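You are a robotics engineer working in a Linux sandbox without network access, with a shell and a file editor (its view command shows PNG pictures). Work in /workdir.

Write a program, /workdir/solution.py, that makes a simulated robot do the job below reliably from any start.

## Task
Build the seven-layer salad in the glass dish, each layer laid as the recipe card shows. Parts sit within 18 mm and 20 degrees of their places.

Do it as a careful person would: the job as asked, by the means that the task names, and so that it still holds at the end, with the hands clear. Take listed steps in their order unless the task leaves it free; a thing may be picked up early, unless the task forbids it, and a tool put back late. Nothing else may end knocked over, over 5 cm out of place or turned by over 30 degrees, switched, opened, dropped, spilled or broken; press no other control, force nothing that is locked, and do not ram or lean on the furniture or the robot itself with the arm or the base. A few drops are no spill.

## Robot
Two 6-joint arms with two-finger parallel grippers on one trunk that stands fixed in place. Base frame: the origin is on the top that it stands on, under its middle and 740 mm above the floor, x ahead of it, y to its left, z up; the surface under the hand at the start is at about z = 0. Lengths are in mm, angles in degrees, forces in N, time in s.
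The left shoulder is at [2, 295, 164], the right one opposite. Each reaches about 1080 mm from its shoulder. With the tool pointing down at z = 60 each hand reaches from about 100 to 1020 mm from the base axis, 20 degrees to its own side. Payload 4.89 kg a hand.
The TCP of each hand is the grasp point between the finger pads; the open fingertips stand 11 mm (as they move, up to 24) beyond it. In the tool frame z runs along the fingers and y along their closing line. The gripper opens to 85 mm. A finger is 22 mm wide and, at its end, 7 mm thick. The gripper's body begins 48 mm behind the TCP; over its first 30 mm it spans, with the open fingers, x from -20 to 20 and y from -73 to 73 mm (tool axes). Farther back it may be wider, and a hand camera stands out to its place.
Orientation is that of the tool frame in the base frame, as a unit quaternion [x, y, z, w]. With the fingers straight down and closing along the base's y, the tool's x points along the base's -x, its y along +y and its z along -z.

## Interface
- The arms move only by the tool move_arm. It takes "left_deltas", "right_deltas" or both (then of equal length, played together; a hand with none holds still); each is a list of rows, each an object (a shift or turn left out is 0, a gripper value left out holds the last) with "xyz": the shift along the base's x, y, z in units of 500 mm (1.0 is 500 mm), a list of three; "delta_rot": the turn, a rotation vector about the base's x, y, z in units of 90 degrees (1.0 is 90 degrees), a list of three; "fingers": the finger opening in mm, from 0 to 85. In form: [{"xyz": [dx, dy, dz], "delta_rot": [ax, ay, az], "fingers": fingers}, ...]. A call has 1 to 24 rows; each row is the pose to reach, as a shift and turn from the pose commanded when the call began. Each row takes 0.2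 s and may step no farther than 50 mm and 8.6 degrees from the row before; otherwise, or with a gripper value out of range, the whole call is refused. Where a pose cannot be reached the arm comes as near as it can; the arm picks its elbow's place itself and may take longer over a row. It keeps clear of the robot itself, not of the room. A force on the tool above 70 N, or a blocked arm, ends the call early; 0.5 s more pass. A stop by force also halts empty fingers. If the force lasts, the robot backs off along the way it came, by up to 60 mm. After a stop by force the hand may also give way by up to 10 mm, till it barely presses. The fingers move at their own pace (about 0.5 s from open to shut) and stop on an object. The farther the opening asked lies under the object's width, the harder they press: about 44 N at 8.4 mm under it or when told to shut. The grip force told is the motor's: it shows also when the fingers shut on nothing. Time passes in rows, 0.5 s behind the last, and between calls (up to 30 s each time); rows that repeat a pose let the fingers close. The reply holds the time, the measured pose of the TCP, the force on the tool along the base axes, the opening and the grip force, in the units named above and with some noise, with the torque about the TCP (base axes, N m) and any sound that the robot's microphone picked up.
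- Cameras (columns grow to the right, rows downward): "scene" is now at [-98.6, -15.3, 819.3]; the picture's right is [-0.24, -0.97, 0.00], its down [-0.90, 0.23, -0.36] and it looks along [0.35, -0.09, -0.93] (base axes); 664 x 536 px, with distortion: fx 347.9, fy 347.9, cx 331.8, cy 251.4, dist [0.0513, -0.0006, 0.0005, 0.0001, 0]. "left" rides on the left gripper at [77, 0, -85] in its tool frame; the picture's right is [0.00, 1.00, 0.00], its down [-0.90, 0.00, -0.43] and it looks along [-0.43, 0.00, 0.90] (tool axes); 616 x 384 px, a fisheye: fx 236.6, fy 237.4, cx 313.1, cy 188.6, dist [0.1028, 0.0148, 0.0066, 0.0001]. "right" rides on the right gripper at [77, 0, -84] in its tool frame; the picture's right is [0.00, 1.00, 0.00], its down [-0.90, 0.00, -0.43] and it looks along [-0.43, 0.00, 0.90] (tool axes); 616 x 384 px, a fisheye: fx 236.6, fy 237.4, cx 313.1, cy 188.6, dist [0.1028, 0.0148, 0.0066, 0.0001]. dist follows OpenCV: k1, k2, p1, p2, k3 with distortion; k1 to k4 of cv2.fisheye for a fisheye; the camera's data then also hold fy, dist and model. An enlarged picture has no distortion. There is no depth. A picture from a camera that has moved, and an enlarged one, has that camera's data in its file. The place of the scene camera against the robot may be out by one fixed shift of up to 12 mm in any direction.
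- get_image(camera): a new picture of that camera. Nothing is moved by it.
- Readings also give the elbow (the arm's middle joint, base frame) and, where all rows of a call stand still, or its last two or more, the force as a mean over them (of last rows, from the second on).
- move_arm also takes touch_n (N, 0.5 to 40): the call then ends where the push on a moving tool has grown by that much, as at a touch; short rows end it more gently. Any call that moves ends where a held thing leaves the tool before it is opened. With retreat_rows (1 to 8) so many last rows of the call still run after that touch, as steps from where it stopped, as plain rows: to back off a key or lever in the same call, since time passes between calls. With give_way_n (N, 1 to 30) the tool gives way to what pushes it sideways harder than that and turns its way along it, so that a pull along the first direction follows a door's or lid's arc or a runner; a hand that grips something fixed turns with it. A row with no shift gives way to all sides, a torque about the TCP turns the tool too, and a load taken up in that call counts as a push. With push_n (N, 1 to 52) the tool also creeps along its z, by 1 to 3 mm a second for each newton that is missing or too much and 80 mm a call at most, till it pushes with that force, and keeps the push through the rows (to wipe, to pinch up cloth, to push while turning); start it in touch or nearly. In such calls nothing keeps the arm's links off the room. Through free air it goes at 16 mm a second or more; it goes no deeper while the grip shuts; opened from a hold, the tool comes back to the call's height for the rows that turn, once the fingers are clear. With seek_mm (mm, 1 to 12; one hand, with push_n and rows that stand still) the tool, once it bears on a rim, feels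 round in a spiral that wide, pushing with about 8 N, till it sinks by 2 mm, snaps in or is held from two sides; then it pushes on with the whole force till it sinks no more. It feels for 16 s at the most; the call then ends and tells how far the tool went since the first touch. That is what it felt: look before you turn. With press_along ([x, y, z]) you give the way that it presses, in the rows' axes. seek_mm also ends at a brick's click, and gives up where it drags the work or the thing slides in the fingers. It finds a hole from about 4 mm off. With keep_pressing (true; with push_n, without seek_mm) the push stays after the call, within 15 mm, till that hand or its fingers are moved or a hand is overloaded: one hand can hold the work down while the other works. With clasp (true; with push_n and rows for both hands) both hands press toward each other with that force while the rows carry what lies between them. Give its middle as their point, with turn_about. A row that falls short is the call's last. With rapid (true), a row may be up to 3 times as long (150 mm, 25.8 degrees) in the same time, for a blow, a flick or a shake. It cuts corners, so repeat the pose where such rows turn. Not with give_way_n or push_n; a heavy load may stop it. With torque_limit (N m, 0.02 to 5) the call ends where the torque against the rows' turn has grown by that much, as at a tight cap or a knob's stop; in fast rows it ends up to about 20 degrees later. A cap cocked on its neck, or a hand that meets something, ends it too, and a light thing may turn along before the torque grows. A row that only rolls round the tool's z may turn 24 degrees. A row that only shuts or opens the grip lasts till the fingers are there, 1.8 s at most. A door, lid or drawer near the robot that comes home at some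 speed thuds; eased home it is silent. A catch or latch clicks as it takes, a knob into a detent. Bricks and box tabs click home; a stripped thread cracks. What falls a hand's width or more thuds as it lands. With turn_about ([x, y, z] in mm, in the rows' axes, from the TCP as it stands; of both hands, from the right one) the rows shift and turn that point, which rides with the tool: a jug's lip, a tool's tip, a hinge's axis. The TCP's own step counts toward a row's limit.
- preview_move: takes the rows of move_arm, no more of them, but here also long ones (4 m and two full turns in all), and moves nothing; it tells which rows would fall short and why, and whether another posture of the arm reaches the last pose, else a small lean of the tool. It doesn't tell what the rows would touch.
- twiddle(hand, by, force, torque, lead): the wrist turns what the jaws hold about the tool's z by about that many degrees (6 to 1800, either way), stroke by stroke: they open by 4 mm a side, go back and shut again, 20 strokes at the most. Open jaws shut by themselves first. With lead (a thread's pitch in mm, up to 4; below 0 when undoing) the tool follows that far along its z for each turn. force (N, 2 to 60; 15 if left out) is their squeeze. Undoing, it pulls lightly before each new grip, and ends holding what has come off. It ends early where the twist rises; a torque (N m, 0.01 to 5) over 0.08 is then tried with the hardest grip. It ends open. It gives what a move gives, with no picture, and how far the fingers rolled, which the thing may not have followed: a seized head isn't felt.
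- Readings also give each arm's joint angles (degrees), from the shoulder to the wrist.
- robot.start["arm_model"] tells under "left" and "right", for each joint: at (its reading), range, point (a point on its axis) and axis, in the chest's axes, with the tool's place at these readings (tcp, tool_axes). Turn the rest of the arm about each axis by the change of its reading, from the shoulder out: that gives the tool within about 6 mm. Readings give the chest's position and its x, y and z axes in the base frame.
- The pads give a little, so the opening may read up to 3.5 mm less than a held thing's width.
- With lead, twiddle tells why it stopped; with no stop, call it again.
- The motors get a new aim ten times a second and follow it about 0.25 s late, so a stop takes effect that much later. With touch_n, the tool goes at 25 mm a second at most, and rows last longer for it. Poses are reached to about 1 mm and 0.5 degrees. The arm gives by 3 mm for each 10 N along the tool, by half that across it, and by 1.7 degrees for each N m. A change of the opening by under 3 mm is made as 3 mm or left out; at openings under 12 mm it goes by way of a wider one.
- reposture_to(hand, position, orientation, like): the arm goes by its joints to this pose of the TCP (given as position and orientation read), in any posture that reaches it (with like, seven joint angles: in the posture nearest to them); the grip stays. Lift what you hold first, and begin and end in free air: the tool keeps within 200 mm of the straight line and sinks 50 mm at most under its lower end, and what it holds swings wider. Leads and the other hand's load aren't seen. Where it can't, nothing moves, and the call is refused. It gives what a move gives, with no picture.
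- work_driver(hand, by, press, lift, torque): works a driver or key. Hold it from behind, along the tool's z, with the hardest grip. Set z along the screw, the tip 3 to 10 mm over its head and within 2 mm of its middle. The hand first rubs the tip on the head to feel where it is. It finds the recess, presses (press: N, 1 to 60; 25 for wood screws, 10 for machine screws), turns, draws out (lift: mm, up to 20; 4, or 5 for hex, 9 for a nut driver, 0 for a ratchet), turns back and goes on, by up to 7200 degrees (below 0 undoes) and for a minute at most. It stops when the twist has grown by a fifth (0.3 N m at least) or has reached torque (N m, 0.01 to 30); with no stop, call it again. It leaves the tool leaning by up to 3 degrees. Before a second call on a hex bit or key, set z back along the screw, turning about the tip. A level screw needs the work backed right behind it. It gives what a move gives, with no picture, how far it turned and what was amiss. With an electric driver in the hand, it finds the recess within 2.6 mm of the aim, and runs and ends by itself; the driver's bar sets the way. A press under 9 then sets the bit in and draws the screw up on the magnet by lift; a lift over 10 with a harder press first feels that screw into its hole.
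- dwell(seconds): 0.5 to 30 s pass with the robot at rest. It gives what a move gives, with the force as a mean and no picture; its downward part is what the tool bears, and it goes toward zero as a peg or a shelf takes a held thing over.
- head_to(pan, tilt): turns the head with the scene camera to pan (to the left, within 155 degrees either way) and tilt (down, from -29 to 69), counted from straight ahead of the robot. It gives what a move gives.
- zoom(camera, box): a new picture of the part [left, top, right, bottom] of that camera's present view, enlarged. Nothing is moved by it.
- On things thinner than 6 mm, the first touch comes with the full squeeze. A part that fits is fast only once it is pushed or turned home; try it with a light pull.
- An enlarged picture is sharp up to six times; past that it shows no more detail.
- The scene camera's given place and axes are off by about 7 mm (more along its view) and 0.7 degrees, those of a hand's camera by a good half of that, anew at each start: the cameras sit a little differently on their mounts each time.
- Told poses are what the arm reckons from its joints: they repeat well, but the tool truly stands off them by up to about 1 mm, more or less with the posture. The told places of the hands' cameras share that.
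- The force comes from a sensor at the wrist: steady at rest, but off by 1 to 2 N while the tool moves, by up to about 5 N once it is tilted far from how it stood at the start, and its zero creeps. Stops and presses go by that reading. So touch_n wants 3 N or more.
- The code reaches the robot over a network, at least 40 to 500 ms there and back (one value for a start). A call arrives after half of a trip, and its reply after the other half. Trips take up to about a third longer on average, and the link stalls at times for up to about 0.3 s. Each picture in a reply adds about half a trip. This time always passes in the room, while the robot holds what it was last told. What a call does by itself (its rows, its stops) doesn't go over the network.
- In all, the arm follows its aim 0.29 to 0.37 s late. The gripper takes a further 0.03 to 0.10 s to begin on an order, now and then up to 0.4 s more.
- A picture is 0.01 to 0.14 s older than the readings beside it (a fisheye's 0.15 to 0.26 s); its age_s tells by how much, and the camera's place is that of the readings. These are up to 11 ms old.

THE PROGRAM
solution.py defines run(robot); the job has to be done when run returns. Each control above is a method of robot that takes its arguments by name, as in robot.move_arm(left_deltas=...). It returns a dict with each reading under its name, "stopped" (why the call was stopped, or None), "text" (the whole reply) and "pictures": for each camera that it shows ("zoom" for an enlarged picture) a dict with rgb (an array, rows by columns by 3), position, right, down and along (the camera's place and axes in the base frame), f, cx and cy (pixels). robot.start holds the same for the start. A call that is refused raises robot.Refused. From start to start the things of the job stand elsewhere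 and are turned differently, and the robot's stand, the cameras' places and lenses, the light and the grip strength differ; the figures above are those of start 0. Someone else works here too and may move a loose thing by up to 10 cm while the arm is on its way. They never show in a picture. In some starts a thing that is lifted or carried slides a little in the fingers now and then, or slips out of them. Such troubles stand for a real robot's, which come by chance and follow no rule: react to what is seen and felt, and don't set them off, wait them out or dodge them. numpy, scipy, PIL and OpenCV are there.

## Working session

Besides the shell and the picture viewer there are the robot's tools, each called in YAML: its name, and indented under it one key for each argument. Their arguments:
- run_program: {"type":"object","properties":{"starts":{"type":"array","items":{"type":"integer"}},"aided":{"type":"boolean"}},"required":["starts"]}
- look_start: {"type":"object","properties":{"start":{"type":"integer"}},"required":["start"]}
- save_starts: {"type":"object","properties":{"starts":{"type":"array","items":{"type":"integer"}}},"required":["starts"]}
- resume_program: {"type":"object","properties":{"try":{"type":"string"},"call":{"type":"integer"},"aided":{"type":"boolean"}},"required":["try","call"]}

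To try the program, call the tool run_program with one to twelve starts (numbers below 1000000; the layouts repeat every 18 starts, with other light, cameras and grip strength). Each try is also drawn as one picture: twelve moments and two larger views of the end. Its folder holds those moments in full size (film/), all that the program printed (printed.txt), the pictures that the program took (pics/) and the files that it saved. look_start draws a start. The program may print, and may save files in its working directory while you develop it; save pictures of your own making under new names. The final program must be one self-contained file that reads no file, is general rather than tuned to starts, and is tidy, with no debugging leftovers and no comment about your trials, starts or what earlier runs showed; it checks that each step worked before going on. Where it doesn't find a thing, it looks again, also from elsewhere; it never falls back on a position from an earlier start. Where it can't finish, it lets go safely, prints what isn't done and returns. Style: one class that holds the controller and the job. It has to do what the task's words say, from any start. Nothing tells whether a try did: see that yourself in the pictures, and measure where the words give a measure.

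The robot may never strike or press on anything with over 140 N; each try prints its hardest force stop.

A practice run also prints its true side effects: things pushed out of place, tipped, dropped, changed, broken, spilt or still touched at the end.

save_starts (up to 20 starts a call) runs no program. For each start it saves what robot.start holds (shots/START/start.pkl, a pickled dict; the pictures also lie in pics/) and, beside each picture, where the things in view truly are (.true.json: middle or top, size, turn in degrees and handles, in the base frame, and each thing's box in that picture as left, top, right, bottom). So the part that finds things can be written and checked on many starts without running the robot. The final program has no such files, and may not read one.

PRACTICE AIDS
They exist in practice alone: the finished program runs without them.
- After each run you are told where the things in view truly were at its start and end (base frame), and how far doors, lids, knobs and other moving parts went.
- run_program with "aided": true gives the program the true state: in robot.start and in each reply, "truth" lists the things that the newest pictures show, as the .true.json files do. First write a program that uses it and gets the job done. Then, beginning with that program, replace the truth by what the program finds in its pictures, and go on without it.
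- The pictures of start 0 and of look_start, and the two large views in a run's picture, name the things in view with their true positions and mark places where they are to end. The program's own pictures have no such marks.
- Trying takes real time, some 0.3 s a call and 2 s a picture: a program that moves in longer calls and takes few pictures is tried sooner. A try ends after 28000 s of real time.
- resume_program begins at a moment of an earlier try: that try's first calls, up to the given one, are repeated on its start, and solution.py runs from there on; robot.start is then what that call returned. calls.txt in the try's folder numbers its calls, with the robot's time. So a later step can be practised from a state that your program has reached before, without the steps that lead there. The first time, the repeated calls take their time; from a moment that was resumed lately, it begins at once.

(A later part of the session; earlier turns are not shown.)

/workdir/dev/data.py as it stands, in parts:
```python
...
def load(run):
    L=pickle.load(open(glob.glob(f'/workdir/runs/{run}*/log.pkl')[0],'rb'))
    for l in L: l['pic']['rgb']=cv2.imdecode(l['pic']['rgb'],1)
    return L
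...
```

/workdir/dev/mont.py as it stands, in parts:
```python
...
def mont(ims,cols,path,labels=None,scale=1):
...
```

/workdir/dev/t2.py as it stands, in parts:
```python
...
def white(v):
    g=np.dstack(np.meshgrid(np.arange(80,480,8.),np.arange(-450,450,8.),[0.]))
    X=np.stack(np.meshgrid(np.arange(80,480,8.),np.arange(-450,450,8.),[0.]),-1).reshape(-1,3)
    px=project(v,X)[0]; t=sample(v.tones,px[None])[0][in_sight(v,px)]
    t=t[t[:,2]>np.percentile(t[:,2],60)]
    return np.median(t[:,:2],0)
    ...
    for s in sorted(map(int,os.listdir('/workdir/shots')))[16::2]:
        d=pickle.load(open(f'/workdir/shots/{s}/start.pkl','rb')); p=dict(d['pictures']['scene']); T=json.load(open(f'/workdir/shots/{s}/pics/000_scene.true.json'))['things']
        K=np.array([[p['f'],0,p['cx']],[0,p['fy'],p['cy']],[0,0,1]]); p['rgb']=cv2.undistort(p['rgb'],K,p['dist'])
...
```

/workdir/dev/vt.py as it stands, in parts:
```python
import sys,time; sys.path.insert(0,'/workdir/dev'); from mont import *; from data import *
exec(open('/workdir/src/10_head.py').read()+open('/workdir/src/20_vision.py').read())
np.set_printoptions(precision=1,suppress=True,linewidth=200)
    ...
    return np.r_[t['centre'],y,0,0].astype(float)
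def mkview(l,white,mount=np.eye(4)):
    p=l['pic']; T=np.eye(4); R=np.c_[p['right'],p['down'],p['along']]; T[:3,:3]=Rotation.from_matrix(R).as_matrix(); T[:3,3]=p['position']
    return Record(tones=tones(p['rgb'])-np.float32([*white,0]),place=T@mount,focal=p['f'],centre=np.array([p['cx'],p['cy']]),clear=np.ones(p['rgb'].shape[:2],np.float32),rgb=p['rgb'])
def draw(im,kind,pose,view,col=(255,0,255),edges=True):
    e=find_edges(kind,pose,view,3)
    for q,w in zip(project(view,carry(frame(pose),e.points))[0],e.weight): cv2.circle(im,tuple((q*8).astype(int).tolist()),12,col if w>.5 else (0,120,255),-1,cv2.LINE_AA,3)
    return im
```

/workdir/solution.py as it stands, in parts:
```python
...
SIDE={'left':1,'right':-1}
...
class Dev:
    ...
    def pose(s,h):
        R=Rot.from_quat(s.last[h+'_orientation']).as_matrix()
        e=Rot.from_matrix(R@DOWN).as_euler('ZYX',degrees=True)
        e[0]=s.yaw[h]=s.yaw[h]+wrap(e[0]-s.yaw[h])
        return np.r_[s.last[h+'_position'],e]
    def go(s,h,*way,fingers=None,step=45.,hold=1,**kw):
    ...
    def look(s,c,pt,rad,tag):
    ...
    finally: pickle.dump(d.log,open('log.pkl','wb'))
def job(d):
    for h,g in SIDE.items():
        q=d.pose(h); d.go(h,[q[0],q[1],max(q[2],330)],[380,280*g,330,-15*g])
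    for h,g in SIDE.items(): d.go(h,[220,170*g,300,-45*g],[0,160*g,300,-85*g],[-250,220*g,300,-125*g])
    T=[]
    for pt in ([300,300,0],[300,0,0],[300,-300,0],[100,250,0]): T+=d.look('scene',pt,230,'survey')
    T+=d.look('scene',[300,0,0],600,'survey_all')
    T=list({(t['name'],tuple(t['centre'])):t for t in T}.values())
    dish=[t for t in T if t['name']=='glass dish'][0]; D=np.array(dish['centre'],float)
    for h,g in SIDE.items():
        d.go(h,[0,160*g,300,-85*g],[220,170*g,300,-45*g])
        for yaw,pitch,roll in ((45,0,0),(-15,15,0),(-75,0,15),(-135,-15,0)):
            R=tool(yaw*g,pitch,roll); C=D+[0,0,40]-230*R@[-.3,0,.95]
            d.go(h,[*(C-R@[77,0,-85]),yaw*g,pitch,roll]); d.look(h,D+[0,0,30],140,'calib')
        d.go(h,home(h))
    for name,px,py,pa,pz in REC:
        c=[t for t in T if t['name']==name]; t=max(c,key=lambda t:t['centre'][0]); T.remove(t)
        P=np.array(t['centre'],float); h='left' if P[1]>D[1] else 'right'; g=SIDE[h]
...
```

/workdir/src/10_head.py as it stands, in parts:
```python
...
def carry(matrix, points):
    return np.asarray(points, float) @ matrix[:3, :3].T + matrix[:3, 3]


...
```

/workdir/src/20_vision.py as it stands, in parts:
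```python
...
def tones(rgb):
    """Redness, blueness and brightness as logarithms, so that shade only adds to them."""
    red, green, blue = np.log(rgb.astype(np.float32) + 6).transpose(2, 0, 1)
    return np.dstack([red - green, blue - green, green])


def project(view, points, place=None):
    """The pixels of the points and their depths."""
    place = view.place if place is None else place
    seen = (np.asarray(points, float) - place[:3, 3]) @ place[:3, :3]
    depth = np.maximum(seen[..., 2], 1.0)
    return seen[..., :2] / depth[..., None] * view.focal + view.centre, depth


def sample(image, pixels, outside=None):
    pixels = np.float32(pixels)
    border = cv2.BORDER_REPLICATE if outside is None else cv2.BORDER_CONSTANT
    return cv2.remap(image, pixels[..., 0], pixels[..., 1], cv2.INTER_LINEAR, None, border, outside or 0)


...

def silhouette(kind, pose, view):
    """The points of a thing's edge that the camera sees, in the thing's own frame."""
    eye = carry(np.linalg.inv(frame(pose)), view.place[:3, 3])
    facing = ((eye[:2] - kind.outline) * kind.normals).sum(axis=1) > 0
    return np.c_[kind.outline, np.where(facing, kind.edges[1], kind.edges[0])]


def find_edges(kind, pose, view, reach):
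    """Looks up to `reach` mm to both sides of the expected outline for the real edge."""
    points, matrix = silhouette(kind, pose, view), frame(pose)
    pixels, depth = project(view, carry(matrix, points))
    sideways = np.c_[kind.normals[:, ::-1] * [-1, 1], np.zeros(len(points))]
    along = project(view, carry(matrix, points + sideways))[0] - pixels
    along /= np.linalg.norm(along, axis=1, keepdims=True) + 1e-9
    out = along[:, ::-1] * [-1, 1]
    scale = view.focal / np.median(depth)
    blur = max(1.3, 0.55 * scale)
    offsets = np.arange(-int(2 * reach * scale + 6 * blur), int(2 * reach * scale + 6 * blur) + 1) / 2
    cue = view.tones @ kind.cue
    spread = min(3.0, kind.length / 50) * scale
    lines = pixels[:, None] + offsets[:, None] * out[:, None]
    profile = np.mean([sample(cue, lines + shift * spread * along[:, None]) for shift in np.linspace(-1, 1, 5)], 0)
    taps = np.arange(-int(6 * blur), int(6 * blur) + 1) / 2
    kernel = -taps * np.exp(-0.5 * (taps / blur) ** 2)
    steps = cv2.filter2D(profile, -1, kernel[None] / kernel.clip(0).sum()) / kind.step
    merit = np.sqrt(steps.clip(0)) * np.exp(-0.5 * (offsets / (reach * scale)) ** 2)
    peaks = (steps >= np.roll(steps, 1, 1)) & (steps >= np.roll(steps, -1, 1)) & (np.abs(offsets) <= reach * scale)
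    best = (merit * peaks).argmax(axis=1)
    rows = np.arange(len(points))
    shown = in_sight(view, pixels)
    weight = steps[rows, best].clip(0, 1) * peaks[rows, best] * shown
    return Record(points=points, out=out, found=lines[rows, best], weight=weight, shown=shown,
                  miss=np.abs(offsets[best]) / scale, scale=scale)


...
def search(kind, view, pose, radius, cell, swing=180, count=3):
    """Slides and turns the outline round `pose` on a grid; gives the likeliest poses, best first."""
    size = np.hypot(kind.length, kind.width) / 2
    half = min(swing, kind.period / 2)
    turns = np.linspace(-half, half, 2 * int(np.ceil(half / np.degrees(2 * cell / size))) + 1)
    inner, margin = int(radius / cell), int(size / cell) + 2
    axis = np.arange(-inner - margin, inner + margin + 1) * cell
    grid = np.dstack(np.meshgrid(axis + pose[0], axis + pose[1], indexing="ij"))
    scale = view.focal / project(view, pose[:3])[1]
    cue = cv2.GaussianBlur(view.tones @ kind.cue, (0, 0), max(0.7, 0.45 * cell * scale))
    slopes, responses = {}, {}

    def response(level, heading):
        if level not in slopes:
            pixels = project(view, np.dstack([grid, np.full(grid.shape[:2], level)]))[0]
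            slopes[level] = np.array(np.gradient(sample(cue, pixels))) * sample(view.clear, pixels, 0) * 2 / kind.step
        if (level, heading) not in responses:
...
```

View /workdir/tmp/a.png

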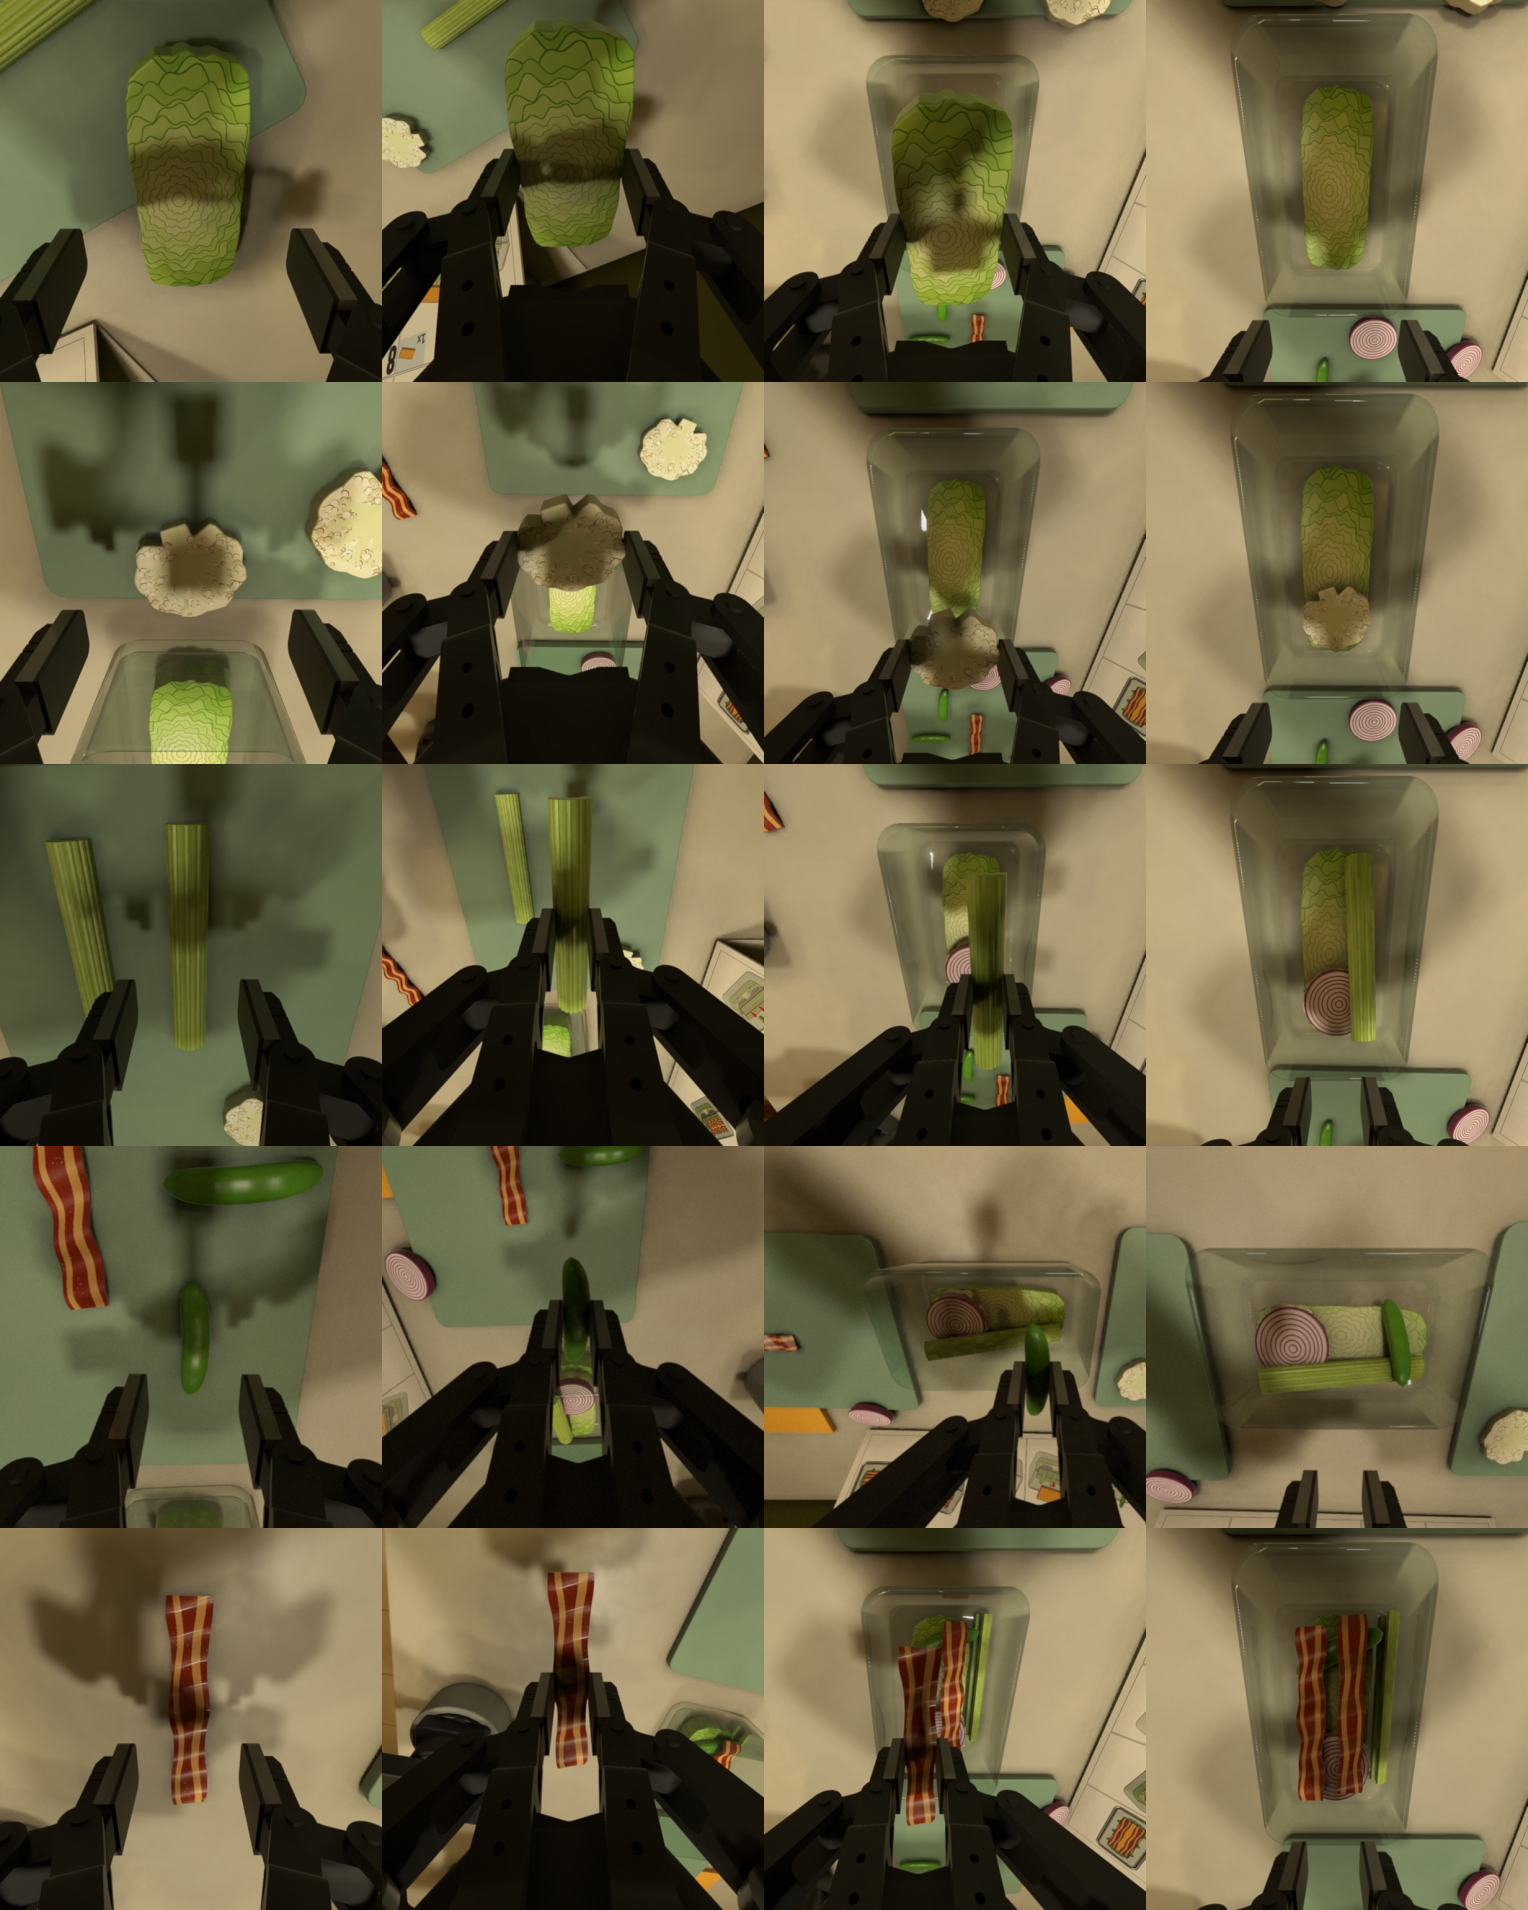

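```bash
cd /workdir; ls runs/007_start3/film; cat runs/006_start17/solution.py | tail -40; head -c 2500 runs/006_start17/printed.txt; python3 - <<'E'
import json
for s in range(18):
    T=json.load(open(f'/workdir/shots/{s}/pics/000_scene.true.json'))['things']
    print(s,[(t['name'][:5],t['centre'],t['yaw'],t['tilt']) for t in T if t['tilt']>3 and t['name']!='recipe card'], [(t['centre'][:2],t['yaw']) for t in T if t['name'] in('glass dish','recipe card')])
E
```

```text
00_0s.png
01_26s.png
02_48s.png
03_73s.png
04_89s.png
05_113s.png
06_136s.png
07_172s.png
08_203s.png
09_253s.png
10_299s.png
11_371s.png
    def pic(s,c,box=None,tag=''):
        r=s.r.get_image(camera=c) if box is None else s.r.zoom(camera=c,box=box)
        s.upd(r); p=list(r['pictures'].values())[0]; s.n+=1
        s.log.append(dict(tag=tag,cam=c,pic=p,truth=r.get('truth'),last={k:v for k,v in s.last.items() if k not in('pictures','truth')}))
        return p
    def save(s): pickle.dump(s.log,open('log.pkl','wb'))
B=[(162,287,5),(76,209,110),(49,250,-52),(177,287,45),(131,202,-150),(5,193,-103),(146,239,-106),(170,304,-153),(124,245,-18),(120,204,150),(182,474,94),(-32,135,118),(89,158,105)]
def rows(d,h,start,way):
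    p0,R0=d.pose(h); out=[]; a=np.array(start,float)
    for w in way:
        w=np.array(w,float)
        n=max(1,int(np.ceil(abs(w[3]-a[3])/45)))
        for k in range(1,n+1):
            q=a+(w-a)*k/n
            out.append({'xyz':list((q[:3]-p0)/500),'delta_rot':list(Rot.from_matrix(tool(*q[3:])@R0.T).as_rotvec(degrees=True)/90)})
        a=w
    return out
def run(robot):
    d=Dev(robot)
    pan,tilt=robot.start['head pan, tilt']
    for p in (150,90,-90,-150):
        robot.head_to(pan=p,tilt=25); d.pic('scene')
    robot.head_to(pan=pan,tilt=tilt)
    d.go('left',[400,250,330]); d.go('right',[420,-400,300])
    d.go('left',[220,160,300],tool(-40)); d.go('left',[0,150,300],tool(-80)); d.go('left',[-250,220,300],tool(-120))
    print(d.last['left_joint angles'],d.last['left_elbow']); d.pic('scene')
    d.go('right',[330,0,200],tool(45))
    for x,y,a in B:
        for yaw in (a,a+180):
            s=''
            for pitch in (-30,-15,0,15,30):
                z=tool(yaw,pitch)[:,2]; p=np.array([x,y,22.]); w=p-250*z
                r=np.hypot(w[0]-60,w[1]+420)
                head=np.degrees(np.arctan2(w[1]+420,w[0]-60)-np.arcsin(133/r))
                yw=(yaw-head+180)%360-180+head
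                way=[[330,0,200,yw,pitch,0],[*(p+[0,0,130]),yw,pitch,0],[*p,yw,pitch,0]]
                t=robot.preview_move(right_deltas=rows(d,'right',[330,0,200,45,0,0],way))['text']
                s+=f'{pitch:+4d} ' if 'every row' in t else ('   j ' if 'joint' in t.split(';')[0] else '   o ' if 'other arm' in t else '   b ' if 'body' in t else '   . ')
            print(f'{x:4d}{y:4d}{(yaw+180)%360-180:5d} |',s)
    d.save()
[126.0, -20.3, 0.0, 113.4, 93.0, 90.2, 6.0] [141.1, 543.8, 563.1]
 162 287    5 |    b    b   +0  +15  +30 
 162 287 -175 |  -30  -15   +0    b    b 
  76 209  110 |  -30  -15   +0  +15  +30 
  76 209  -70 |    o  -15   +0  +15  +30 
  49 250  -52 |    o  -15   +0  +15  +30 
  49 250  128 |  -30  -15   +0  +15  +30 
 177 287   45 |  -30    b   +0    b  +30 
 177 287 -135 |    j    j    j    j    j 
 131 202 -150 |  -30  -15   +0  +15    b 
 131 202   30 |    b  -15   +0  +15  +30 
   5 193 -103 |    j    j    j    j    j 
   5 193   77 |    b    b   +0  +15  +30 
 146 239 -106 |    j    j   +0  +15  +30 
 146 239   74 |  -30  -15   +0  +15  +30 
 170 304 -153 |  -30    b    b    b    b 
 170 304   27 |    b    b    b    b  +30 
 124 245  -18 |  -30  -15   +0  +15  +30 
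 124 245  162 |  -30  -15   +0  +15  +30 
 120 204  150 |  -30  -15   +0  +15  +30 
 120 204  -30 |  -30  -15   +0  +15  +30 
 182 474   94 |    o    o    o    j    j 
 182 474  -86 |    j    j    o    o    o 
 -32 135  118 |    b    b    b  +15  +30 
 -32 135  -62 |  -30  -15    b    b    b 
  89 158  105 |  -30  -15   +0  +15  +30 
  89 158  -75 |  -30  -15   +0  +15  +30 
0 [('bacon', [167.0, 154.0, 12.0], -172.0, 7)] [([295.0, -99.0], 160.0), ([587.0, -51.0], -94.0)]
1 [('icebe', [405.0, 488.0, 21.0], 85.0, 18), ('bacon', [318.0, -302.0, 12.0], 172.0, 27), ('bacon', [162.0, 287.0, 13.0], 5.0, 8)] [([230.0, 125.0], -29.0), ([569.0, 130.0], -96.0)]
2 [('icebe', [431.0, 341.0, 22.0], 51.0, 11), ('chedd', [432.0, -281.0, 15.0], -76.0, 17), ('bacon', [332.0, -403.0, 15.0], -87.0, 10)] [([342.0, 22.0], -177.0), ([587.0, -10.0], -90.0)]
3 [('icebe', [437.0, 331.0, 22.0], -32.0, 10), ('onion', [441.0, -191.0, 14.0], -78.0, 21), ('chedd', [437.0, -322.0, 15.0], -112.0, 13)] [([289.0, 5.0], -90.0), ([593.0, -11.0], -92.0)]
4 [('icebe', [355.0, 306.0, 21.0], 147.0, 10), ('onion', [247.0, -214.0, 13.0], -18.0, 19)] [([174.0, -84.0], 1.0), ([537.0, -70.0], -86.0)]
5 [] [([292.0, -61.0], 15.0), ([594.0, -39.0], -92.0)]
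6 [('bacon', [80.0, 142.0, 10.0], -171.0, 6)] [([234.0, -50.0], -97.0), ([539.0, -17.0], -90.0)]
7 [('bacon', [272.0, -460.0, 12.0], 7.0, 26), ('bacon', [177.0, 287.0, 11.0], 45.0, 8)] [([259.0, -26.0], -10.0), ([594.0, -45.0], -90.0)]
8 [('onion', [272.0, -112.0, 14.0], 93.0, 20), ('celer', [272.0, 419.0, 17.0], -80.0, 9), ('chedd', [436.0, -323.0, 16.0], 28.0, 10)] [([261.0, 15.0], -160.0), ([590.0, 39.0], -93.0)]
9 [('icebe', [386.0, 435.0, 22.0], 21.0, 10), ('cauli', [395.0, 178.0, 15.0], -9.0, 17)] [([200.0, 17.0], -3.0), ([558.0, 99.0], -90.0)]
10 [('chedd', [399.0, -395.0, 16.0], -67.0, 10)] [([293.0, 21.0], -92.0), ([549.0, -62.0], -89.0)]
11 [('icebe', [438.0, 242.0, 22.0], -28.0, 10)] [([251.0, -81.0], -26.0), ([595.0, -50.0], -91.0)]
12 [('celer', [320.0, 318.0, 17.0], 100.0, 9), ('chedd', [441.0, -390.0, 15.0], -33.0, 10)] [([251.0, -85.0], 8.0), ([586.0, -72.0], -89.0)]
13 [('pea p', [281.0, -523.0, 6.0], -85.0, 180), ('chedd', [437.0, -389.0, 16.0], -129.0, 11), ('bacon', [170.0, 304.0, 13.0], -153.0, 9)] [([346.0, -66.0], -88.0), ([565.0, -85.0], -93.0)]
14 [('icebe', [392.0, 275.0, 21.0], 26.0, 9)] [([237.0, -38.0], -86.0), ([519.0, -59.0], -90.0)]
15 [('icebe', [388.0, 312.0, 21.0], -12.0, 9), ('cauli', [391.0, 192.0, 15.0], -129.0, 18), ('bacon', [124.0, 245.0, 12.0], -18.0, 8)] [([260.0, -48.0], 0.0), ([547.0, -31.0], -89.0)]
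16 [('pea p', [323.0, -527.0, 6.0], 83.0, 180), ('chedd', [442.0, -480.0, 15.0], 1.0, 10)] [([236.0, -106.0], -88.0), ([566.0, -32.0], -87.0)]
17 [('chedd', [437.0, -236.0, 15.0], -13.0, 10)] [([281.0, 115.0], -90.0), ([595.0, 89.0], -90.0)]
```

View /workdir/runs/007_start3/film.png

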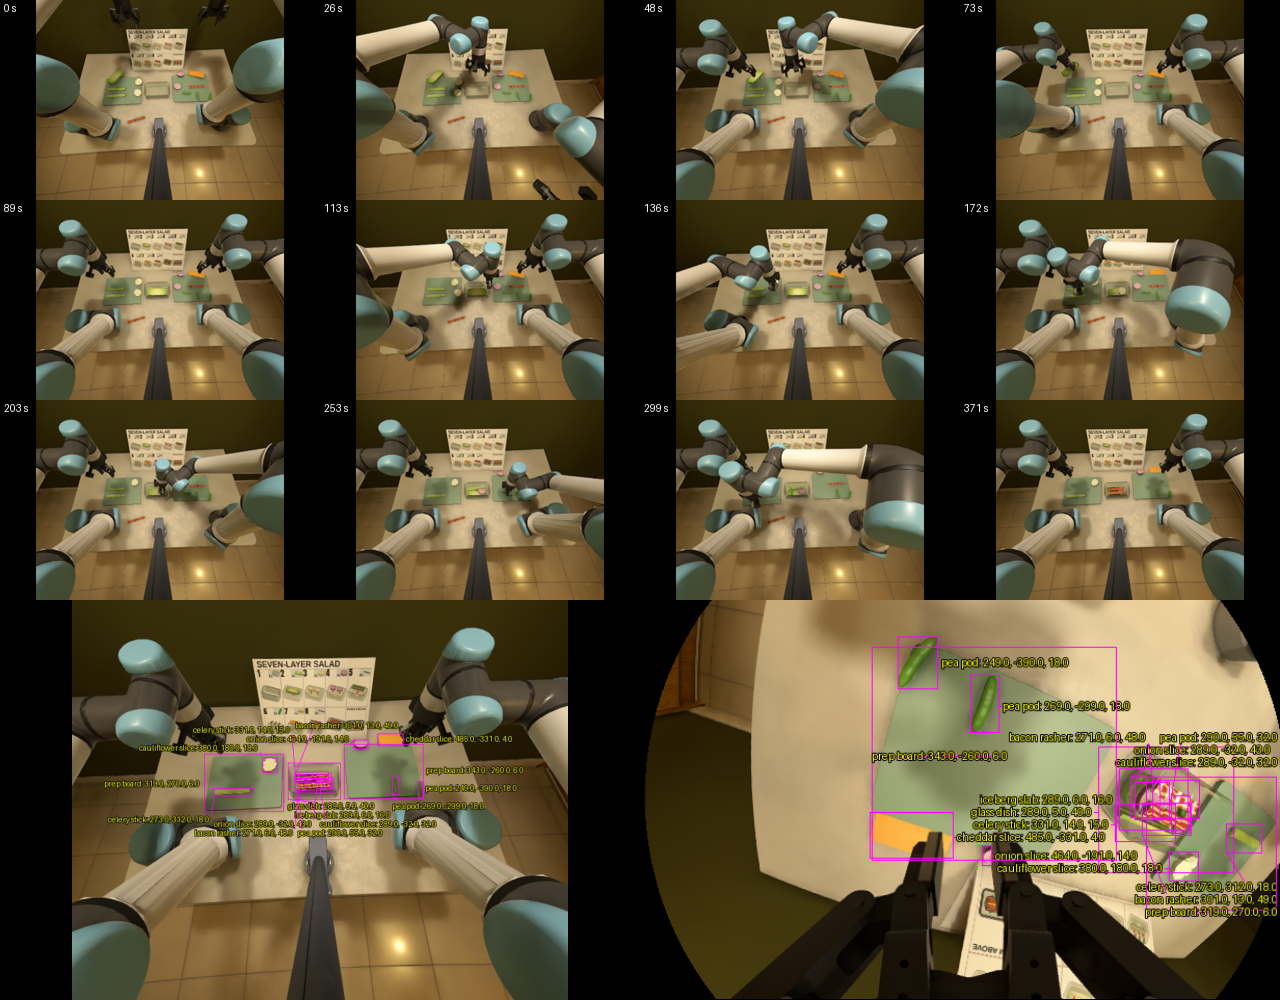

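```bash
cd /workdir; python3 - <<'E'
import pickle,os,numpy as np
P=[]
for s in sorted(map(int,os.listdir('shots'))):
    d=pickle.load(open(f'shots/{s}/start.pkl','rb')); P.append(np.r_[d['left_position'],d['right_position'],d['head pan, tilt'],d['pictures']['scene']['position'],d['pictures']['scene']['f'],d['pictures']['left']['f'],d['left_orientation'],d['right_orientation']])
P=np.array(P); np.set_printoptions(precision=2,suppress=True,linewidth=200); print(P.min(0),P.max(0),sep='\n'); print({k:(v if k!='rgb' else v.shape) for k,v in d['pictures']['scene'].items()})
s=open('runs/007_start3/solution.py').read()
s=s[:s.index('def job(d):')]+'''def job(d):
    for h,g in SIDE.items():
        q=d.pose(h); d.go(h,[q[0],q[1],max(q[2],330)],[380,280*g,330,-15*g])
    for h,g in SIDE.items(): d.go(h,[200,170*g,300,-45*g],[0,160*g,300,-85*g],[-420,260*g,300,-145*g])
    print(d.last['left_joint angles'],d.last['left_elbow'])
    for x in (100,370):
        for y in (-350,0,350): d.look('scene',[x,y,0],210,'survey')
    r=d.r.get_image(camera='scene'); p=r['pictures']['scene']
    d.log.append(dict(tag='wide',cam='scene',pic={k:(cv2.imencode('.png',v)[1] if k=='rgb' else v) for k,v in p.items()},truth=r.get('truth'),last={}))
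'''
open('solution.py','w').write(s)
E
```

```text
[ 333.1  -44.   264.4  282.9 -769.8  262.   -14.    59.7  -98.6  -15.5  818.2  252.9  236.6   -0.     1.    -0.    -0.    -0.     1.    -0.    -0. ]
[637.3 749.5 369.9 654.8  22.6 369.4  17.3  69.8 -83.   22.  830.5 355.4 236.6   0.    1.    0.    0.    0.    1.    0.    0. ]
{'position': array([-92.4,  -8.9, 822.9]), 'right': array([-0.13, -0.99,  0.  ]), 'down': array([-0.9 ,  0.12, -0.41]), 'along': array([ 0.41, -0.05, -0.91]), 'f': 299.6, 'cx': 331.8, 'cy': 251.4, 'fy': 299.7, 'dist': array([ 0.05, -0.  ,  0.  ,  0.  ,  0.  ]), 'model': 'radial', 'age_s': 0.045, 'rgb': (536, 664, 3)}
```

run_program:
  starts: [1008,1009,1010,1011,1012,1013]
  aided: true

```text
start 1008: the program ran to its end; ended at 19 s after 13 calls; force stops 0; side effects: none; picture: runs/009_start1008/film.png
truly, at the start (base frame, mm): glass dish middle [295.0, -99.0, 40.0], turned 160.0 degrees; iceberg slab middle [421.0, 281.0, 22.0], turned -70.0 degrees; cauliflower slice middle [370.0, 52.0, 18.0], turned 67.0 degrees; cauliflower slice middle [271.0, 56.0, 18.0], turned -111.0 degrees; onion slice middle [422.0, -232.0, 17.0], turned 1.0 degrees; onion slice middle [261.0, -249.0, 17.0], turned 60.0 degrees; celery stick middle [315.0, 193.0, 18.0], turned -91.0 degrees; celery stick middle [274.0, 277.0, 18.0], turned -89.0 degrees; pea pod middle [401.0, -441.0, 18.0], turned 177.0 degrees; pea pod middle [236.0, -374.0, 18.0], turned -57.0 degrees; pea pod middle [244.0, -458.0, 18.0], turned -80.0 degrees; cheddar slice middle [416.0, -329.0, 16.0], turned 160.0 degrees; bacon rasher middle [323.0, -410.0, 16.0], turned -89.0 degrees; bacon rasher middle [167.0, 154.0, 12.0], turned -172.0 degrees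; recipe card middle [587.0, -51.0, 133.0], turned -94.0 degrees; prep board middle [319.0, 169.0, 6.0], turned -90.0 degrees
truly, at the end (base frame, mm): glass dish middle [295.0, -99.0, 40.0], turned 160.0 degrees; iceberg slab middle [421.0, 281.0, 22.0], turned -70.0 degrees; cauliflower slice middle [370.0, 52.0, 18.0], turned 67.0 degrees; cauliflower slice middle [271.0, 56.0, 18.0], turned -111.0 degrees; onion slice middle [422.0, -232.0, 17.0], turned 1.0 degrees; onion slice middle [261.0, -249.0, 17.0], turned 60.0 degrees; celery stick middle [315.0, 193.0, 18.0], turned -91.0 degrees; celery stick middle [274.0, 277.0, 18.0], turned -89.0 degrees; pea pod middle [401.0, -441.0, 18.0], turned 177.0 degrees; pea pod middle [236.0, -374.0, 18.0], turned -57.0 degrees; pea pod middle [244.0, -458.0, 18.0], turned -80.0 degrees; cheddar slice middle [416.0, -329.0, 16.0], turned 160.0 degrees; bacon rasher middle [323.0, -410.0, 16.0], turned -89.0 degrees; bacon rasher middle [167.0, 154.0, 12.0], turned -172.0 degrees
[146.0, -0.2, 0.0, 97.1, 97.0, 89.8, 0.9] [58.0, 427.0, 589.1]

start 1009: the program ran to its end; ended at 20 s after 13 calls; force stops 0; side effects: none; picture: runs/009_start1009/film.png
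truly, at the start (base frame, mm): glass dish middle [230.0, 125.0, 40.0], turned -29.0 degrees; iceberg slab middle [405.0, 488.0, 21.0], turned 85.0 degrees; cauliflower slice middle [368.0, 291.0, 18.0], turned -98.0 degrees; cauliflower slice middle [304.0, 387.0, 18.0], turned 90.0 degrees; onion slice middle [395.0, -123.0, 17.0], turned -36.0 degrees; onion slice middle [264.0, -47.0, 17.0], turned -106.0 degrees; celery stick middle [306.0, 507.0, 18.0], turned -84.0 degrees; celery stick middle [242.0, 453.0, 18.0], turned -84.0 degrees; pea pod middle [299.0, -116.0, 18.0], turned -73.0 degrees; pea pod middle [243.0, -146.0, 18.0], turned -179.0 degrees; pea pod middle [245.0, -248.0, 18.0], turned -80.0 degrees; cheddar slice middle [359.0, -227.0, 16.0], turned -171.0 degrees; bacon rasher middle [318.0, -303.0, 12.0], turned 172.0 degrees; bacon rasher middle [162.0, 287.0, 13.0], turned 5.0 degrees; recipe card middle [569.0, 130.0, 133.0], turned -96.0 degrees; prep board middle [291.0, 416.0, 6.0], turned -85.0 degrees
truly, at the end (base frame, mm): glass dish middle [230.0, 125.0, 40.0], turned -29.0 degrees; iceberg slab middle [405.0, 488.0, 21.0], turned 85.0 degrees; cauliflower slice middle [368.0, 291.0, 18.0], turned -98.0 degrees; cauliflower slice middle [304.0, 387.0, 18.0], turned 90.0 degrees; onion slice middle [395.0, -123.0, 17.0], turned -36.0 degrees; onion slice middle [264.0, -47.0, 17.0], turned -106.0 degrees; celery stick middle [306.0, 507.0, 18.0], turned -84.0 degrees; celery stick middle [242.0, 453.0, 18.0], turned -84.0 degrees; pea pod middle [299.0, -116.0, 18.0], turned -73.0 degrees; pea pod middle [243.0, -146.0, 18.0], turned -179.0 degrees; pea pod middle [245.0, -248.0, 18.0], turned -80.0 degrees; cheddar slice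 middle [359.0, -227.0, 16.0], turned -171.0 degrees; bacon rasher middle [318.0, -303.0, 12.0], turned 172.0 degrees; bacon rasher middle [162.0, 287.0, 13.0], turned 5.0 degrees
[146.1, -0.2, 0.0, 97.1, 97.0, 90.1, 1.1] [57.0, 427.1, 589.0]

start 1010: the program ran to its end; ended at 18 s after 13 calls; force stops 0; side effects: none; picture: runs/009_start1010/film.png
truly, at the start (base frame, mm): glass dish middle [342.0, 22.0, 40.0], turned -177.0 degrees; iceberg slab middle [431.0, 341.0, 22.0], turned 51.0 degrees; cauliflower slice middle [383.0, 153.0, 18.0], turned -34.0 degrees; cauliflower slice middle [246.0, 135.0, 18.0], turned 13.0 degrees; onion slice middle [402.0, -127.0, 17.0], turned -160.0 degrees; onion slice middle [309.0, -136.0, 17.0], turned -21.0 degrees; celery stick middle [324.0, 314.0, 18.0], turned -90.0 degrees; celery stick middle [269.0, 306.0, 18.0], turned -88.0 degrees; pea pod middle [238.0, -250.0, 18.0], turned -92.0 degrees; pea pod middle [242.0, -304.0, 18.0], turned -84.0 degrees; pea pod middle [246.0, -358.0, 18.0], turned -76.0 degrees; cheddar slice middle [432.0, -281.0, 15.0], turned -76.0 degrees; bacon rasher middle [332.0, -403.0, 15.0], turned -87.0 degrees; bacon rasher middle [101.0, 133.0, 4.0], turned -149.0 degrees; recipe card middle [587.0, -10.0, 133.0], turned -90.0 degrees; prep board middle [316.0, 265.0, 6.0], turned -89.0 degrees
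truly, at the end (base frame, mm): glass dish middle [342.0, 22.0, 40.0], turned -177.0 degrees; iceberg slab middle [431.0, 341.0, 22.0], turned 51.0 degrees; cauliflower slice middle [383.0, 153.0, 18.0], turned -34.0 degrees; cauliflower slice middle [246.0, 135.0, 18.0], turned 13.0 degrees; onion slice middle [402.0, -127.0, 17.0], turned -160.0 degrees; onion slice middle [309.0, -136.0, 17.0], turned -21.0 degrees; celery stick middle [324.0, 314.0, 18.0], turned -90.0 degrees; celery stick middle [269.0, 306.0, 18.0], turned -88.0 degrees; pea pod middle [238.0, -250.0, 18.0], turned -92.0 degrees; pea pod middle [242.0, -304.0, 18.0], turned -84.0 degrees; pea pod middle [246.0, -358.0, 18.0], turned -76.0 degrees; cheddar slice middle [432.0, -281.0, 15.0], turned -76.0 degrees; bacon rasher middle [332.0, -403.0, 15.0], turned -87.0 degrees; bacon rasher middle [101.0, 133.0, 4.0], turned -149.0 degrees
[146.0, -0.1, 0.0, 96.8, 96.4, 89.7, 0.7] [57.1, 425.8, 589.1]

start 1011: the program ran to its end; ended at 17 s after 13 calls; force stops 0; side effects: none; picture: runs/009_start1011/film.png
truly, at the start (base frame, mm): glass dish middle [289.0, 5.0, 40.0], turned -90.0 degrees; iceberg slab middle [437.0, 331.0, 22.0], turned -32.0 degrees; cauliflower slice middle [384.0, 150.0, 18.0], turned 159.0 degrees; cauliflower slice middle [289.0, 153.0, 18.0], turned -161.0 degrees; onion slice middle [441.0, -191.0, 14.0], turned -78.0 degrees; onion slice middle [330.0, -154.0, 17.0], turned 65.0 degrees; celery stick middle [328.0, 318.0, 18.0], turned -91.0 degrees; celery stick middle [273.0, 312.0, 18.0], turned -89.0 degrees; pea pod middle [226.0, -389.0, 18.0], turned 71.0 degrees; pea pod middle [245.0, -297.0, 18.0], turned -89.0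 degrees; pea pod middle [270.0, -219.0, 18.0], turned -3.0 degrees; cheddar slice middle [437.0, -322.0, 15.0], turned -112.0 degrees; bacon rasher middle [324.0, -304.0, 16.0], turned -90.0 degrees; bacon rasher middle [89.0, 158.0, 4.0], turned 105.0 degrees; recipe card middle [593.0, -11.0, 133.0], turned -92.0 degrees; prep board middle [319.0, 270.0, 6.0], turned -90.0 degrees
truly, at the end (base frame, mm): glass dish middle [289.0, 5.0, 40.0], turned -90.0 degrees; iceberg slab middle [437.0, 331.0, 22.0], turned -32.0 degrees; cauliflower slice middle [384.0, 150.0, 18.0], turned 159.0 degrees; cauliflower slice middle [289.0, 153.0, 18.0], turned -161.0 degrees; onion slice middle [441.0, -191.0, 14.0], turned -78.0 degrees; onion slice middle [330.0, -154.0, 17.0], turned 65.0 degrees; celery stick middle [328.0, 318.0, 18.0], turned -91.0 degrees; celery stick middle [273.0, 312.0, 18.0], turned -89.0 degrees; pea pod middle [226.0, -389.0, 18.0], turned 71.0 degrees; pea pod middle [245.0, -297.0, 18.0], turned -89.0 degrees; pea pod middle [270.0, -219.0, 18.0], turned -3.0 degrees; cheddar slice middle [437.0, -322.0, 15.0], turned -112.0 degrees; bacon rasher middle [324.0, -304.0, 16.0], turned -90.0 degrees; bacon rasher middle [89.0, 158.0, 4.0], turned 105.0 degrees
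[146.2, -0.3, 0.0, 97.2, 97.4, 89.9, 1.2] [58.0, 427.0, 589.1]

start 1012: the program ran to its end; ended at 20 s after 13 calls; force stops 0; side effects: none; picture: runs/009_start1012/film.png
truly, at the start (base frame, mm): glass dish middle [174.0, -84.0, 40.0], turned 1.0 degrees; iceberg slab middle [356.0, 306.0, 21.0], turned 147.0 degrees; cauliflower slice middle [313.0, 80.0, 18.0], turned 156.0 degrees; cauliflower slice middle [198.0, 82.0, 18.0], turned -52.0 degrees; onion slice middle [373.0, -252.0, 17.0], turned -122.0 degrees; onion slice middle [246.0, -215.0, 13.0], turned -18.0 degrees; celery stick middle [253.0, 235.0, 18.0], turned -81.0 degrees; celery stick middle [200.0, 220.0, 18.0], turned -79.0 degrees; pea pod middle [191.0, -349.0, 18.0], turned -97.0 degrees; pea pod middle [218.0, -429.0, 18.0], turned 20.0 degrees; pea pod middle [238.0, -505.0, 18.0], turned 62.0 degrees; cheddar slice middle [352.0, -377.0, 16.0], turned -118.0 degrees; bacon rasher middle [269.0, -410.0, 16.0], turned -90.0 degrees; bacon rasher middle [76.0, 209.0, 4.0], turned 110.0 degrees; recipe card middle [537.0, -70.0, 133.0], turned -86.0 degrees
truly, at the end (base frame, mm): glass dish middle [174.0, -84.0, 40.0], turned 1.0 degrees; iceberg slab middle [356.0, 306.0, 21.0], turned 147.0 degrees; cauliflower slice middle [313.0, 80.0, 18.0], turned 156.0 degrees; cauliflower slice middle [198.0, 82.0, 18.0], turned -52.0 degrees; onion slice middle [373.0, -252.0, 17.0], turned -122.0 degrees; onion slice middle [246.0, -215.0, 13.0], turned -18.0 degrees; celery stick middle [253.0, 235.0, 18.0], turned -81.0 degrees; celery stick middle [200.0, 220.0, 18.0], turned -79.0 degrees; pea pod middle [191.0, -349.0, 18.0], turned -97.0 degrees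; pea pod middle [218.0, -429.0, 18.0], turned 20.0 degrees; pea pod middle [238.0, -505.0, 18.0], turned 62.0 degrees; cheddar slice middle [352.0, -377.0, 16.0], turned -118.0 degrees; bacon rasher middle [269.0, -410.0, 16.0], turned -90.0 degrees; bacon rasher middle [76.0, 209.0, 4.0], turned 110.0 degrees
[146.0, -0.4, 0.0, 97.2, 97.1, 89.7, 1.1] [59.1, 427.9, 588.9]

start 1013: the program ran to its end; ended at 18 s after 13 calls; force stops 0; side effects: none; picture: runs/009_start1013/film.png
truly, at the start (base frame, mm): glass dish middle [292.0, -61.0, 40.0], turned 15.0 degrees; iceberg slab middle [439.0, 307.0, 22.0], turned 82.0 degrees; cauliflower slice middle [429.0, 73.0, 18.0], turned 50.0 degrees; cauliflower slice middle [241.0, 93.0, 18.0], turned -104.0 degrees; onion slice middle [402.0, -239.0, 17.0], turned -67.0 degrees; onion slice middle [265.0, -278.0, 17.0], turned 141.0 degrees; celery stick middle [351.0, 118.0, 18.0], turned -94.0 degrees; celery stick middle [266.0, 229.0, 18.0], turned 75.0 degrees; pea pod middle [256.0, -345.0, 18.0], turned -102.0 degrees; pea pod middle [416.0, -378.0, 18.0], turned 15.0 degrees; pea pod middle [262.0, -483.0, 18.0], turned -8.0 degrees; cheddar slice middle [419.0, -491.0, 16.0], turned 145.0 degrees; bacon rasher middle [329.0, -412.0, 16.0], turned -95.0 degrees; bacon rasher middle [49.0, 250.0, 4.0], turned -52.0 degrees; recipe card middle [594.0, -39.0, 133.0], turned -92.0 degrees; prep board middle [327.0, -366.0, 6.0], turned -96.0 degrees
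truly, at the end (base frame, mm): glass dish middle [292.0, -61.0, 40.0], turned 15.0 degrees; iceberg slab middle [439.0, 307.0, 22.0], turned 82.0 degrees; cauliflower slice middle [429.0, 73.0, 18.0], turned 50.0 degrees; cauliflower slice middle [241.0, 93.0, 18.0], turned -104.0 degrees; onion slice middle [402.0, -239.0, 17.0], turned -67.0 degrees; onion slice middle [265.0, -278.0, 17.0], turned 141.0 degrees; celery stick middle [351.0, 118.0, 18.0], turned -94.0 degrees; celery stick middle [266.0, 229.0, 18.0], turned 75.0 degrees; pea pod middle [256.0, -345.0, 18.0], turned -102.0 degrees; pea pod middle [416.0, -378.0, 18.0], turned 15.0 degrees; pea pod middle [262.0, -483.0, 18.0], turned -8.0 degrees; cheddar slice middle [419.0, -491.0, 16.0], turned 145.0 degrees; bacon rasher middle [329.0, -412.0, 16.0], turned -95.0 degrees; bacon rasher middle [49.0, 250.0, 4.0], turned -52.0 degrees
[146.3, -0.2, 0.0, 97.2, 97.3, 90.3, 1.7] [56.9, 426.0, 588.9]
```

```bash
cd /workdir; ls -la --time-style=full-iso runs | tail -7
```

```text
drwxr-xr-x  4 agent agent 4096 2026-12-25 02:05:11.718503579 +0000 007_start3
drwxr-xr-x  4 agent agent 4096 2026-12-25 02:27:59.710553578 +0000 009_start1008
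drwxr-xr-x  4 agent agent 4096 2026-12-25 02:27:26.298552357 +0000 009_start1009
drwxr-xr-x  4 agent agent 4096 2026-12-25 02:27:26.390552360 +0000 009_start1010
drwxr-xr-x  4 agent agent 4096 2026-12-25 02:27:57.334553491 +0000 009_start1011
drwxr-xr-x  4 agent agent 4096 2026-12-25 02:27:26.382552360 +0000 009_start1012
drwxr-xr-x  4 agent agent 4096 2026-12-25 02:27:27.510552401 +0000 009_start1013
```

```bash
cd /workdir; python3 - <<'E'
s=open('src/20_vision.py').read()
old=s[s.index('def project('):s.index('def sample(')]
new='''def view_of(picture):
    """A picture as tones, with its camera's place and lens, and a mask of what it shows clearly."""
    place = np.eye(4)
    place[:3, :3] = Rotation.from_matrix(np.c_[picture["right"], picture["down"], picture["along"]]).as_matrix()
    place[:3, 3] = picture["position"]
    return Record(tones=tones(picture["rgb"]), clear=np.ones(picture["rgb"].shape[:2], np.float32), place=place,
                  focal=np.array([picture["f"], picture.get("fy", picture["f"])]),
                  centre=np.array([picture["cx"], picture["cy"]]), fisheye=picture.get("model") == "fisheye",
                  bends=picture.get("dist", np.zeros(4)))


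def project(view, points, place=None):
    """The pixels of the points, and how many pixels a millimetre takes there."""
    place = view.place if place is None else place
    seen = (np.asarray(points, float) - place[:3, 3]) @ place[:3, :3]
    across, depth = np.linalg.norm(seen[..., :2], axis=-1) + 1e-9, np.maximum(seen[..., 2], 1.0)
    if view.fisheye:
        ray, bends, depth = np.arctan2(across, seen[..., 2]), view.bends, np.hypot(across, depth)
    else:
        ray, bends = np.minimum(across / depth, 3), view.bends[:2]
    radius = ray * np.polyval(np.r_[bends[::-1], 1], ray ** 2)
    return seen[..., :2] * (radius / across)[..., None] * view.focal + view.centre, view.focal[0] / depth


'''
s=s.replace(old,new)
s=s.replace('''def silhouette(''','''def hide(view, points):
    """Marks what lies behind the hull of the points as out of sight."""
    hull = cv2.convexHull(np.int32(project(view, points)[0].clip(-9000, 9000)))
    cv2.fillConvexPoly(view.clear, hull, 0)


def merge(views, scale=1.2):
    """Joins views from one point, the later over the earlier, into one that looks straight down."""
    place = np.array([[0, -1, 0, 0], [-1, 0, 0, 0], [0, 0, -1, 0], [0, 0, 0, 1]], float)
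    place[:3, 3] = views[0].place[:3, 3]
    ahead, aside = np.arange(1150, -200, -1 / scale), np.arange(750, -750, -1 / scale)
    ground = np.dstack([*np.meshgrid(ahead, aside, indexing="ij"), np.zeros((len(ahead), len(aside)))])
    merged = np.zeros(ground.shape, np.float32)
    for view in views:
        pixels = project(view, ground)[0]
        share = sample(cv2.blur(view.clear, (41, 41), borderType=cv2.BORDER_CONSTANT) * 2 - 1, pixels, 0).clip(0, 1)
        merged += share[..., None] * (sample(view.tones, pixels) - merged)
    return Record(tones=merged, clear=np.ones(ground.shape[:2], np.float32), place=place,
                  focal=np.full(2, scale * place[2, 3]), fisheye=False, bends=np.zeros(4),
                  centre=scale * np.array([aside[0] - place[1, 3], ahead[0] - place[0, 3]]))


def silhouette(''')
s=s.replace('''    pixels, depth = project(view, carry(matrix, points))''','''    pixels, scales = project(view, carry(matrix, points))''').replace("scale = view.focal / np.median(depth)","scale = np.median(scales)").replace("scale = view.focal / project(view, pose[:3])[1]","scale = project(view, pose[:3])[1]")
open('src/20_vision.py','w').write(s)
s=open('dev/vt.py').read()
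s=s[:s.index('def mkview')]+'''def mkview(l,white=(0,0),mount=np.eye(4)):
    v=view_of(l['pic']); v.tones-=np.float32([*white,0]); v.place=v.place@mount; v.rgb=l['pic']['rgb']; return v
def torgb(v,white=(.11,-.26)):
    t=v.tones; return np.clip(np.exp(np.dstack([t[...,0]+white[0]+t[...,2],t[...,2],t[...,1]+white[1]+t[...,2]]))-6,0,255).astype(np.uint8)
'''+s[s.index('def draw'):]
open('dev/vt.py','w').write(s)
E
cd dev; cat > v1.py <<'E'
from vt import *
ims=[]
for s in range(1008,1014):
    L=load(f'009_start{s}'); t0=time.time(); m=merge([mkview(l) for l in L[::-1]]); print(time.time()-t0); ims.append(torgb(m,(0,0)))
mont(ims,3,'/workdir/tmp/a.png',scale=.36)
E
python3 v1.py
```

```text
1.8437354564666748
1.6194148063659668
1.4405946731567383
1.5704495906829834
1.4940507411956787
1.647280216217041
```

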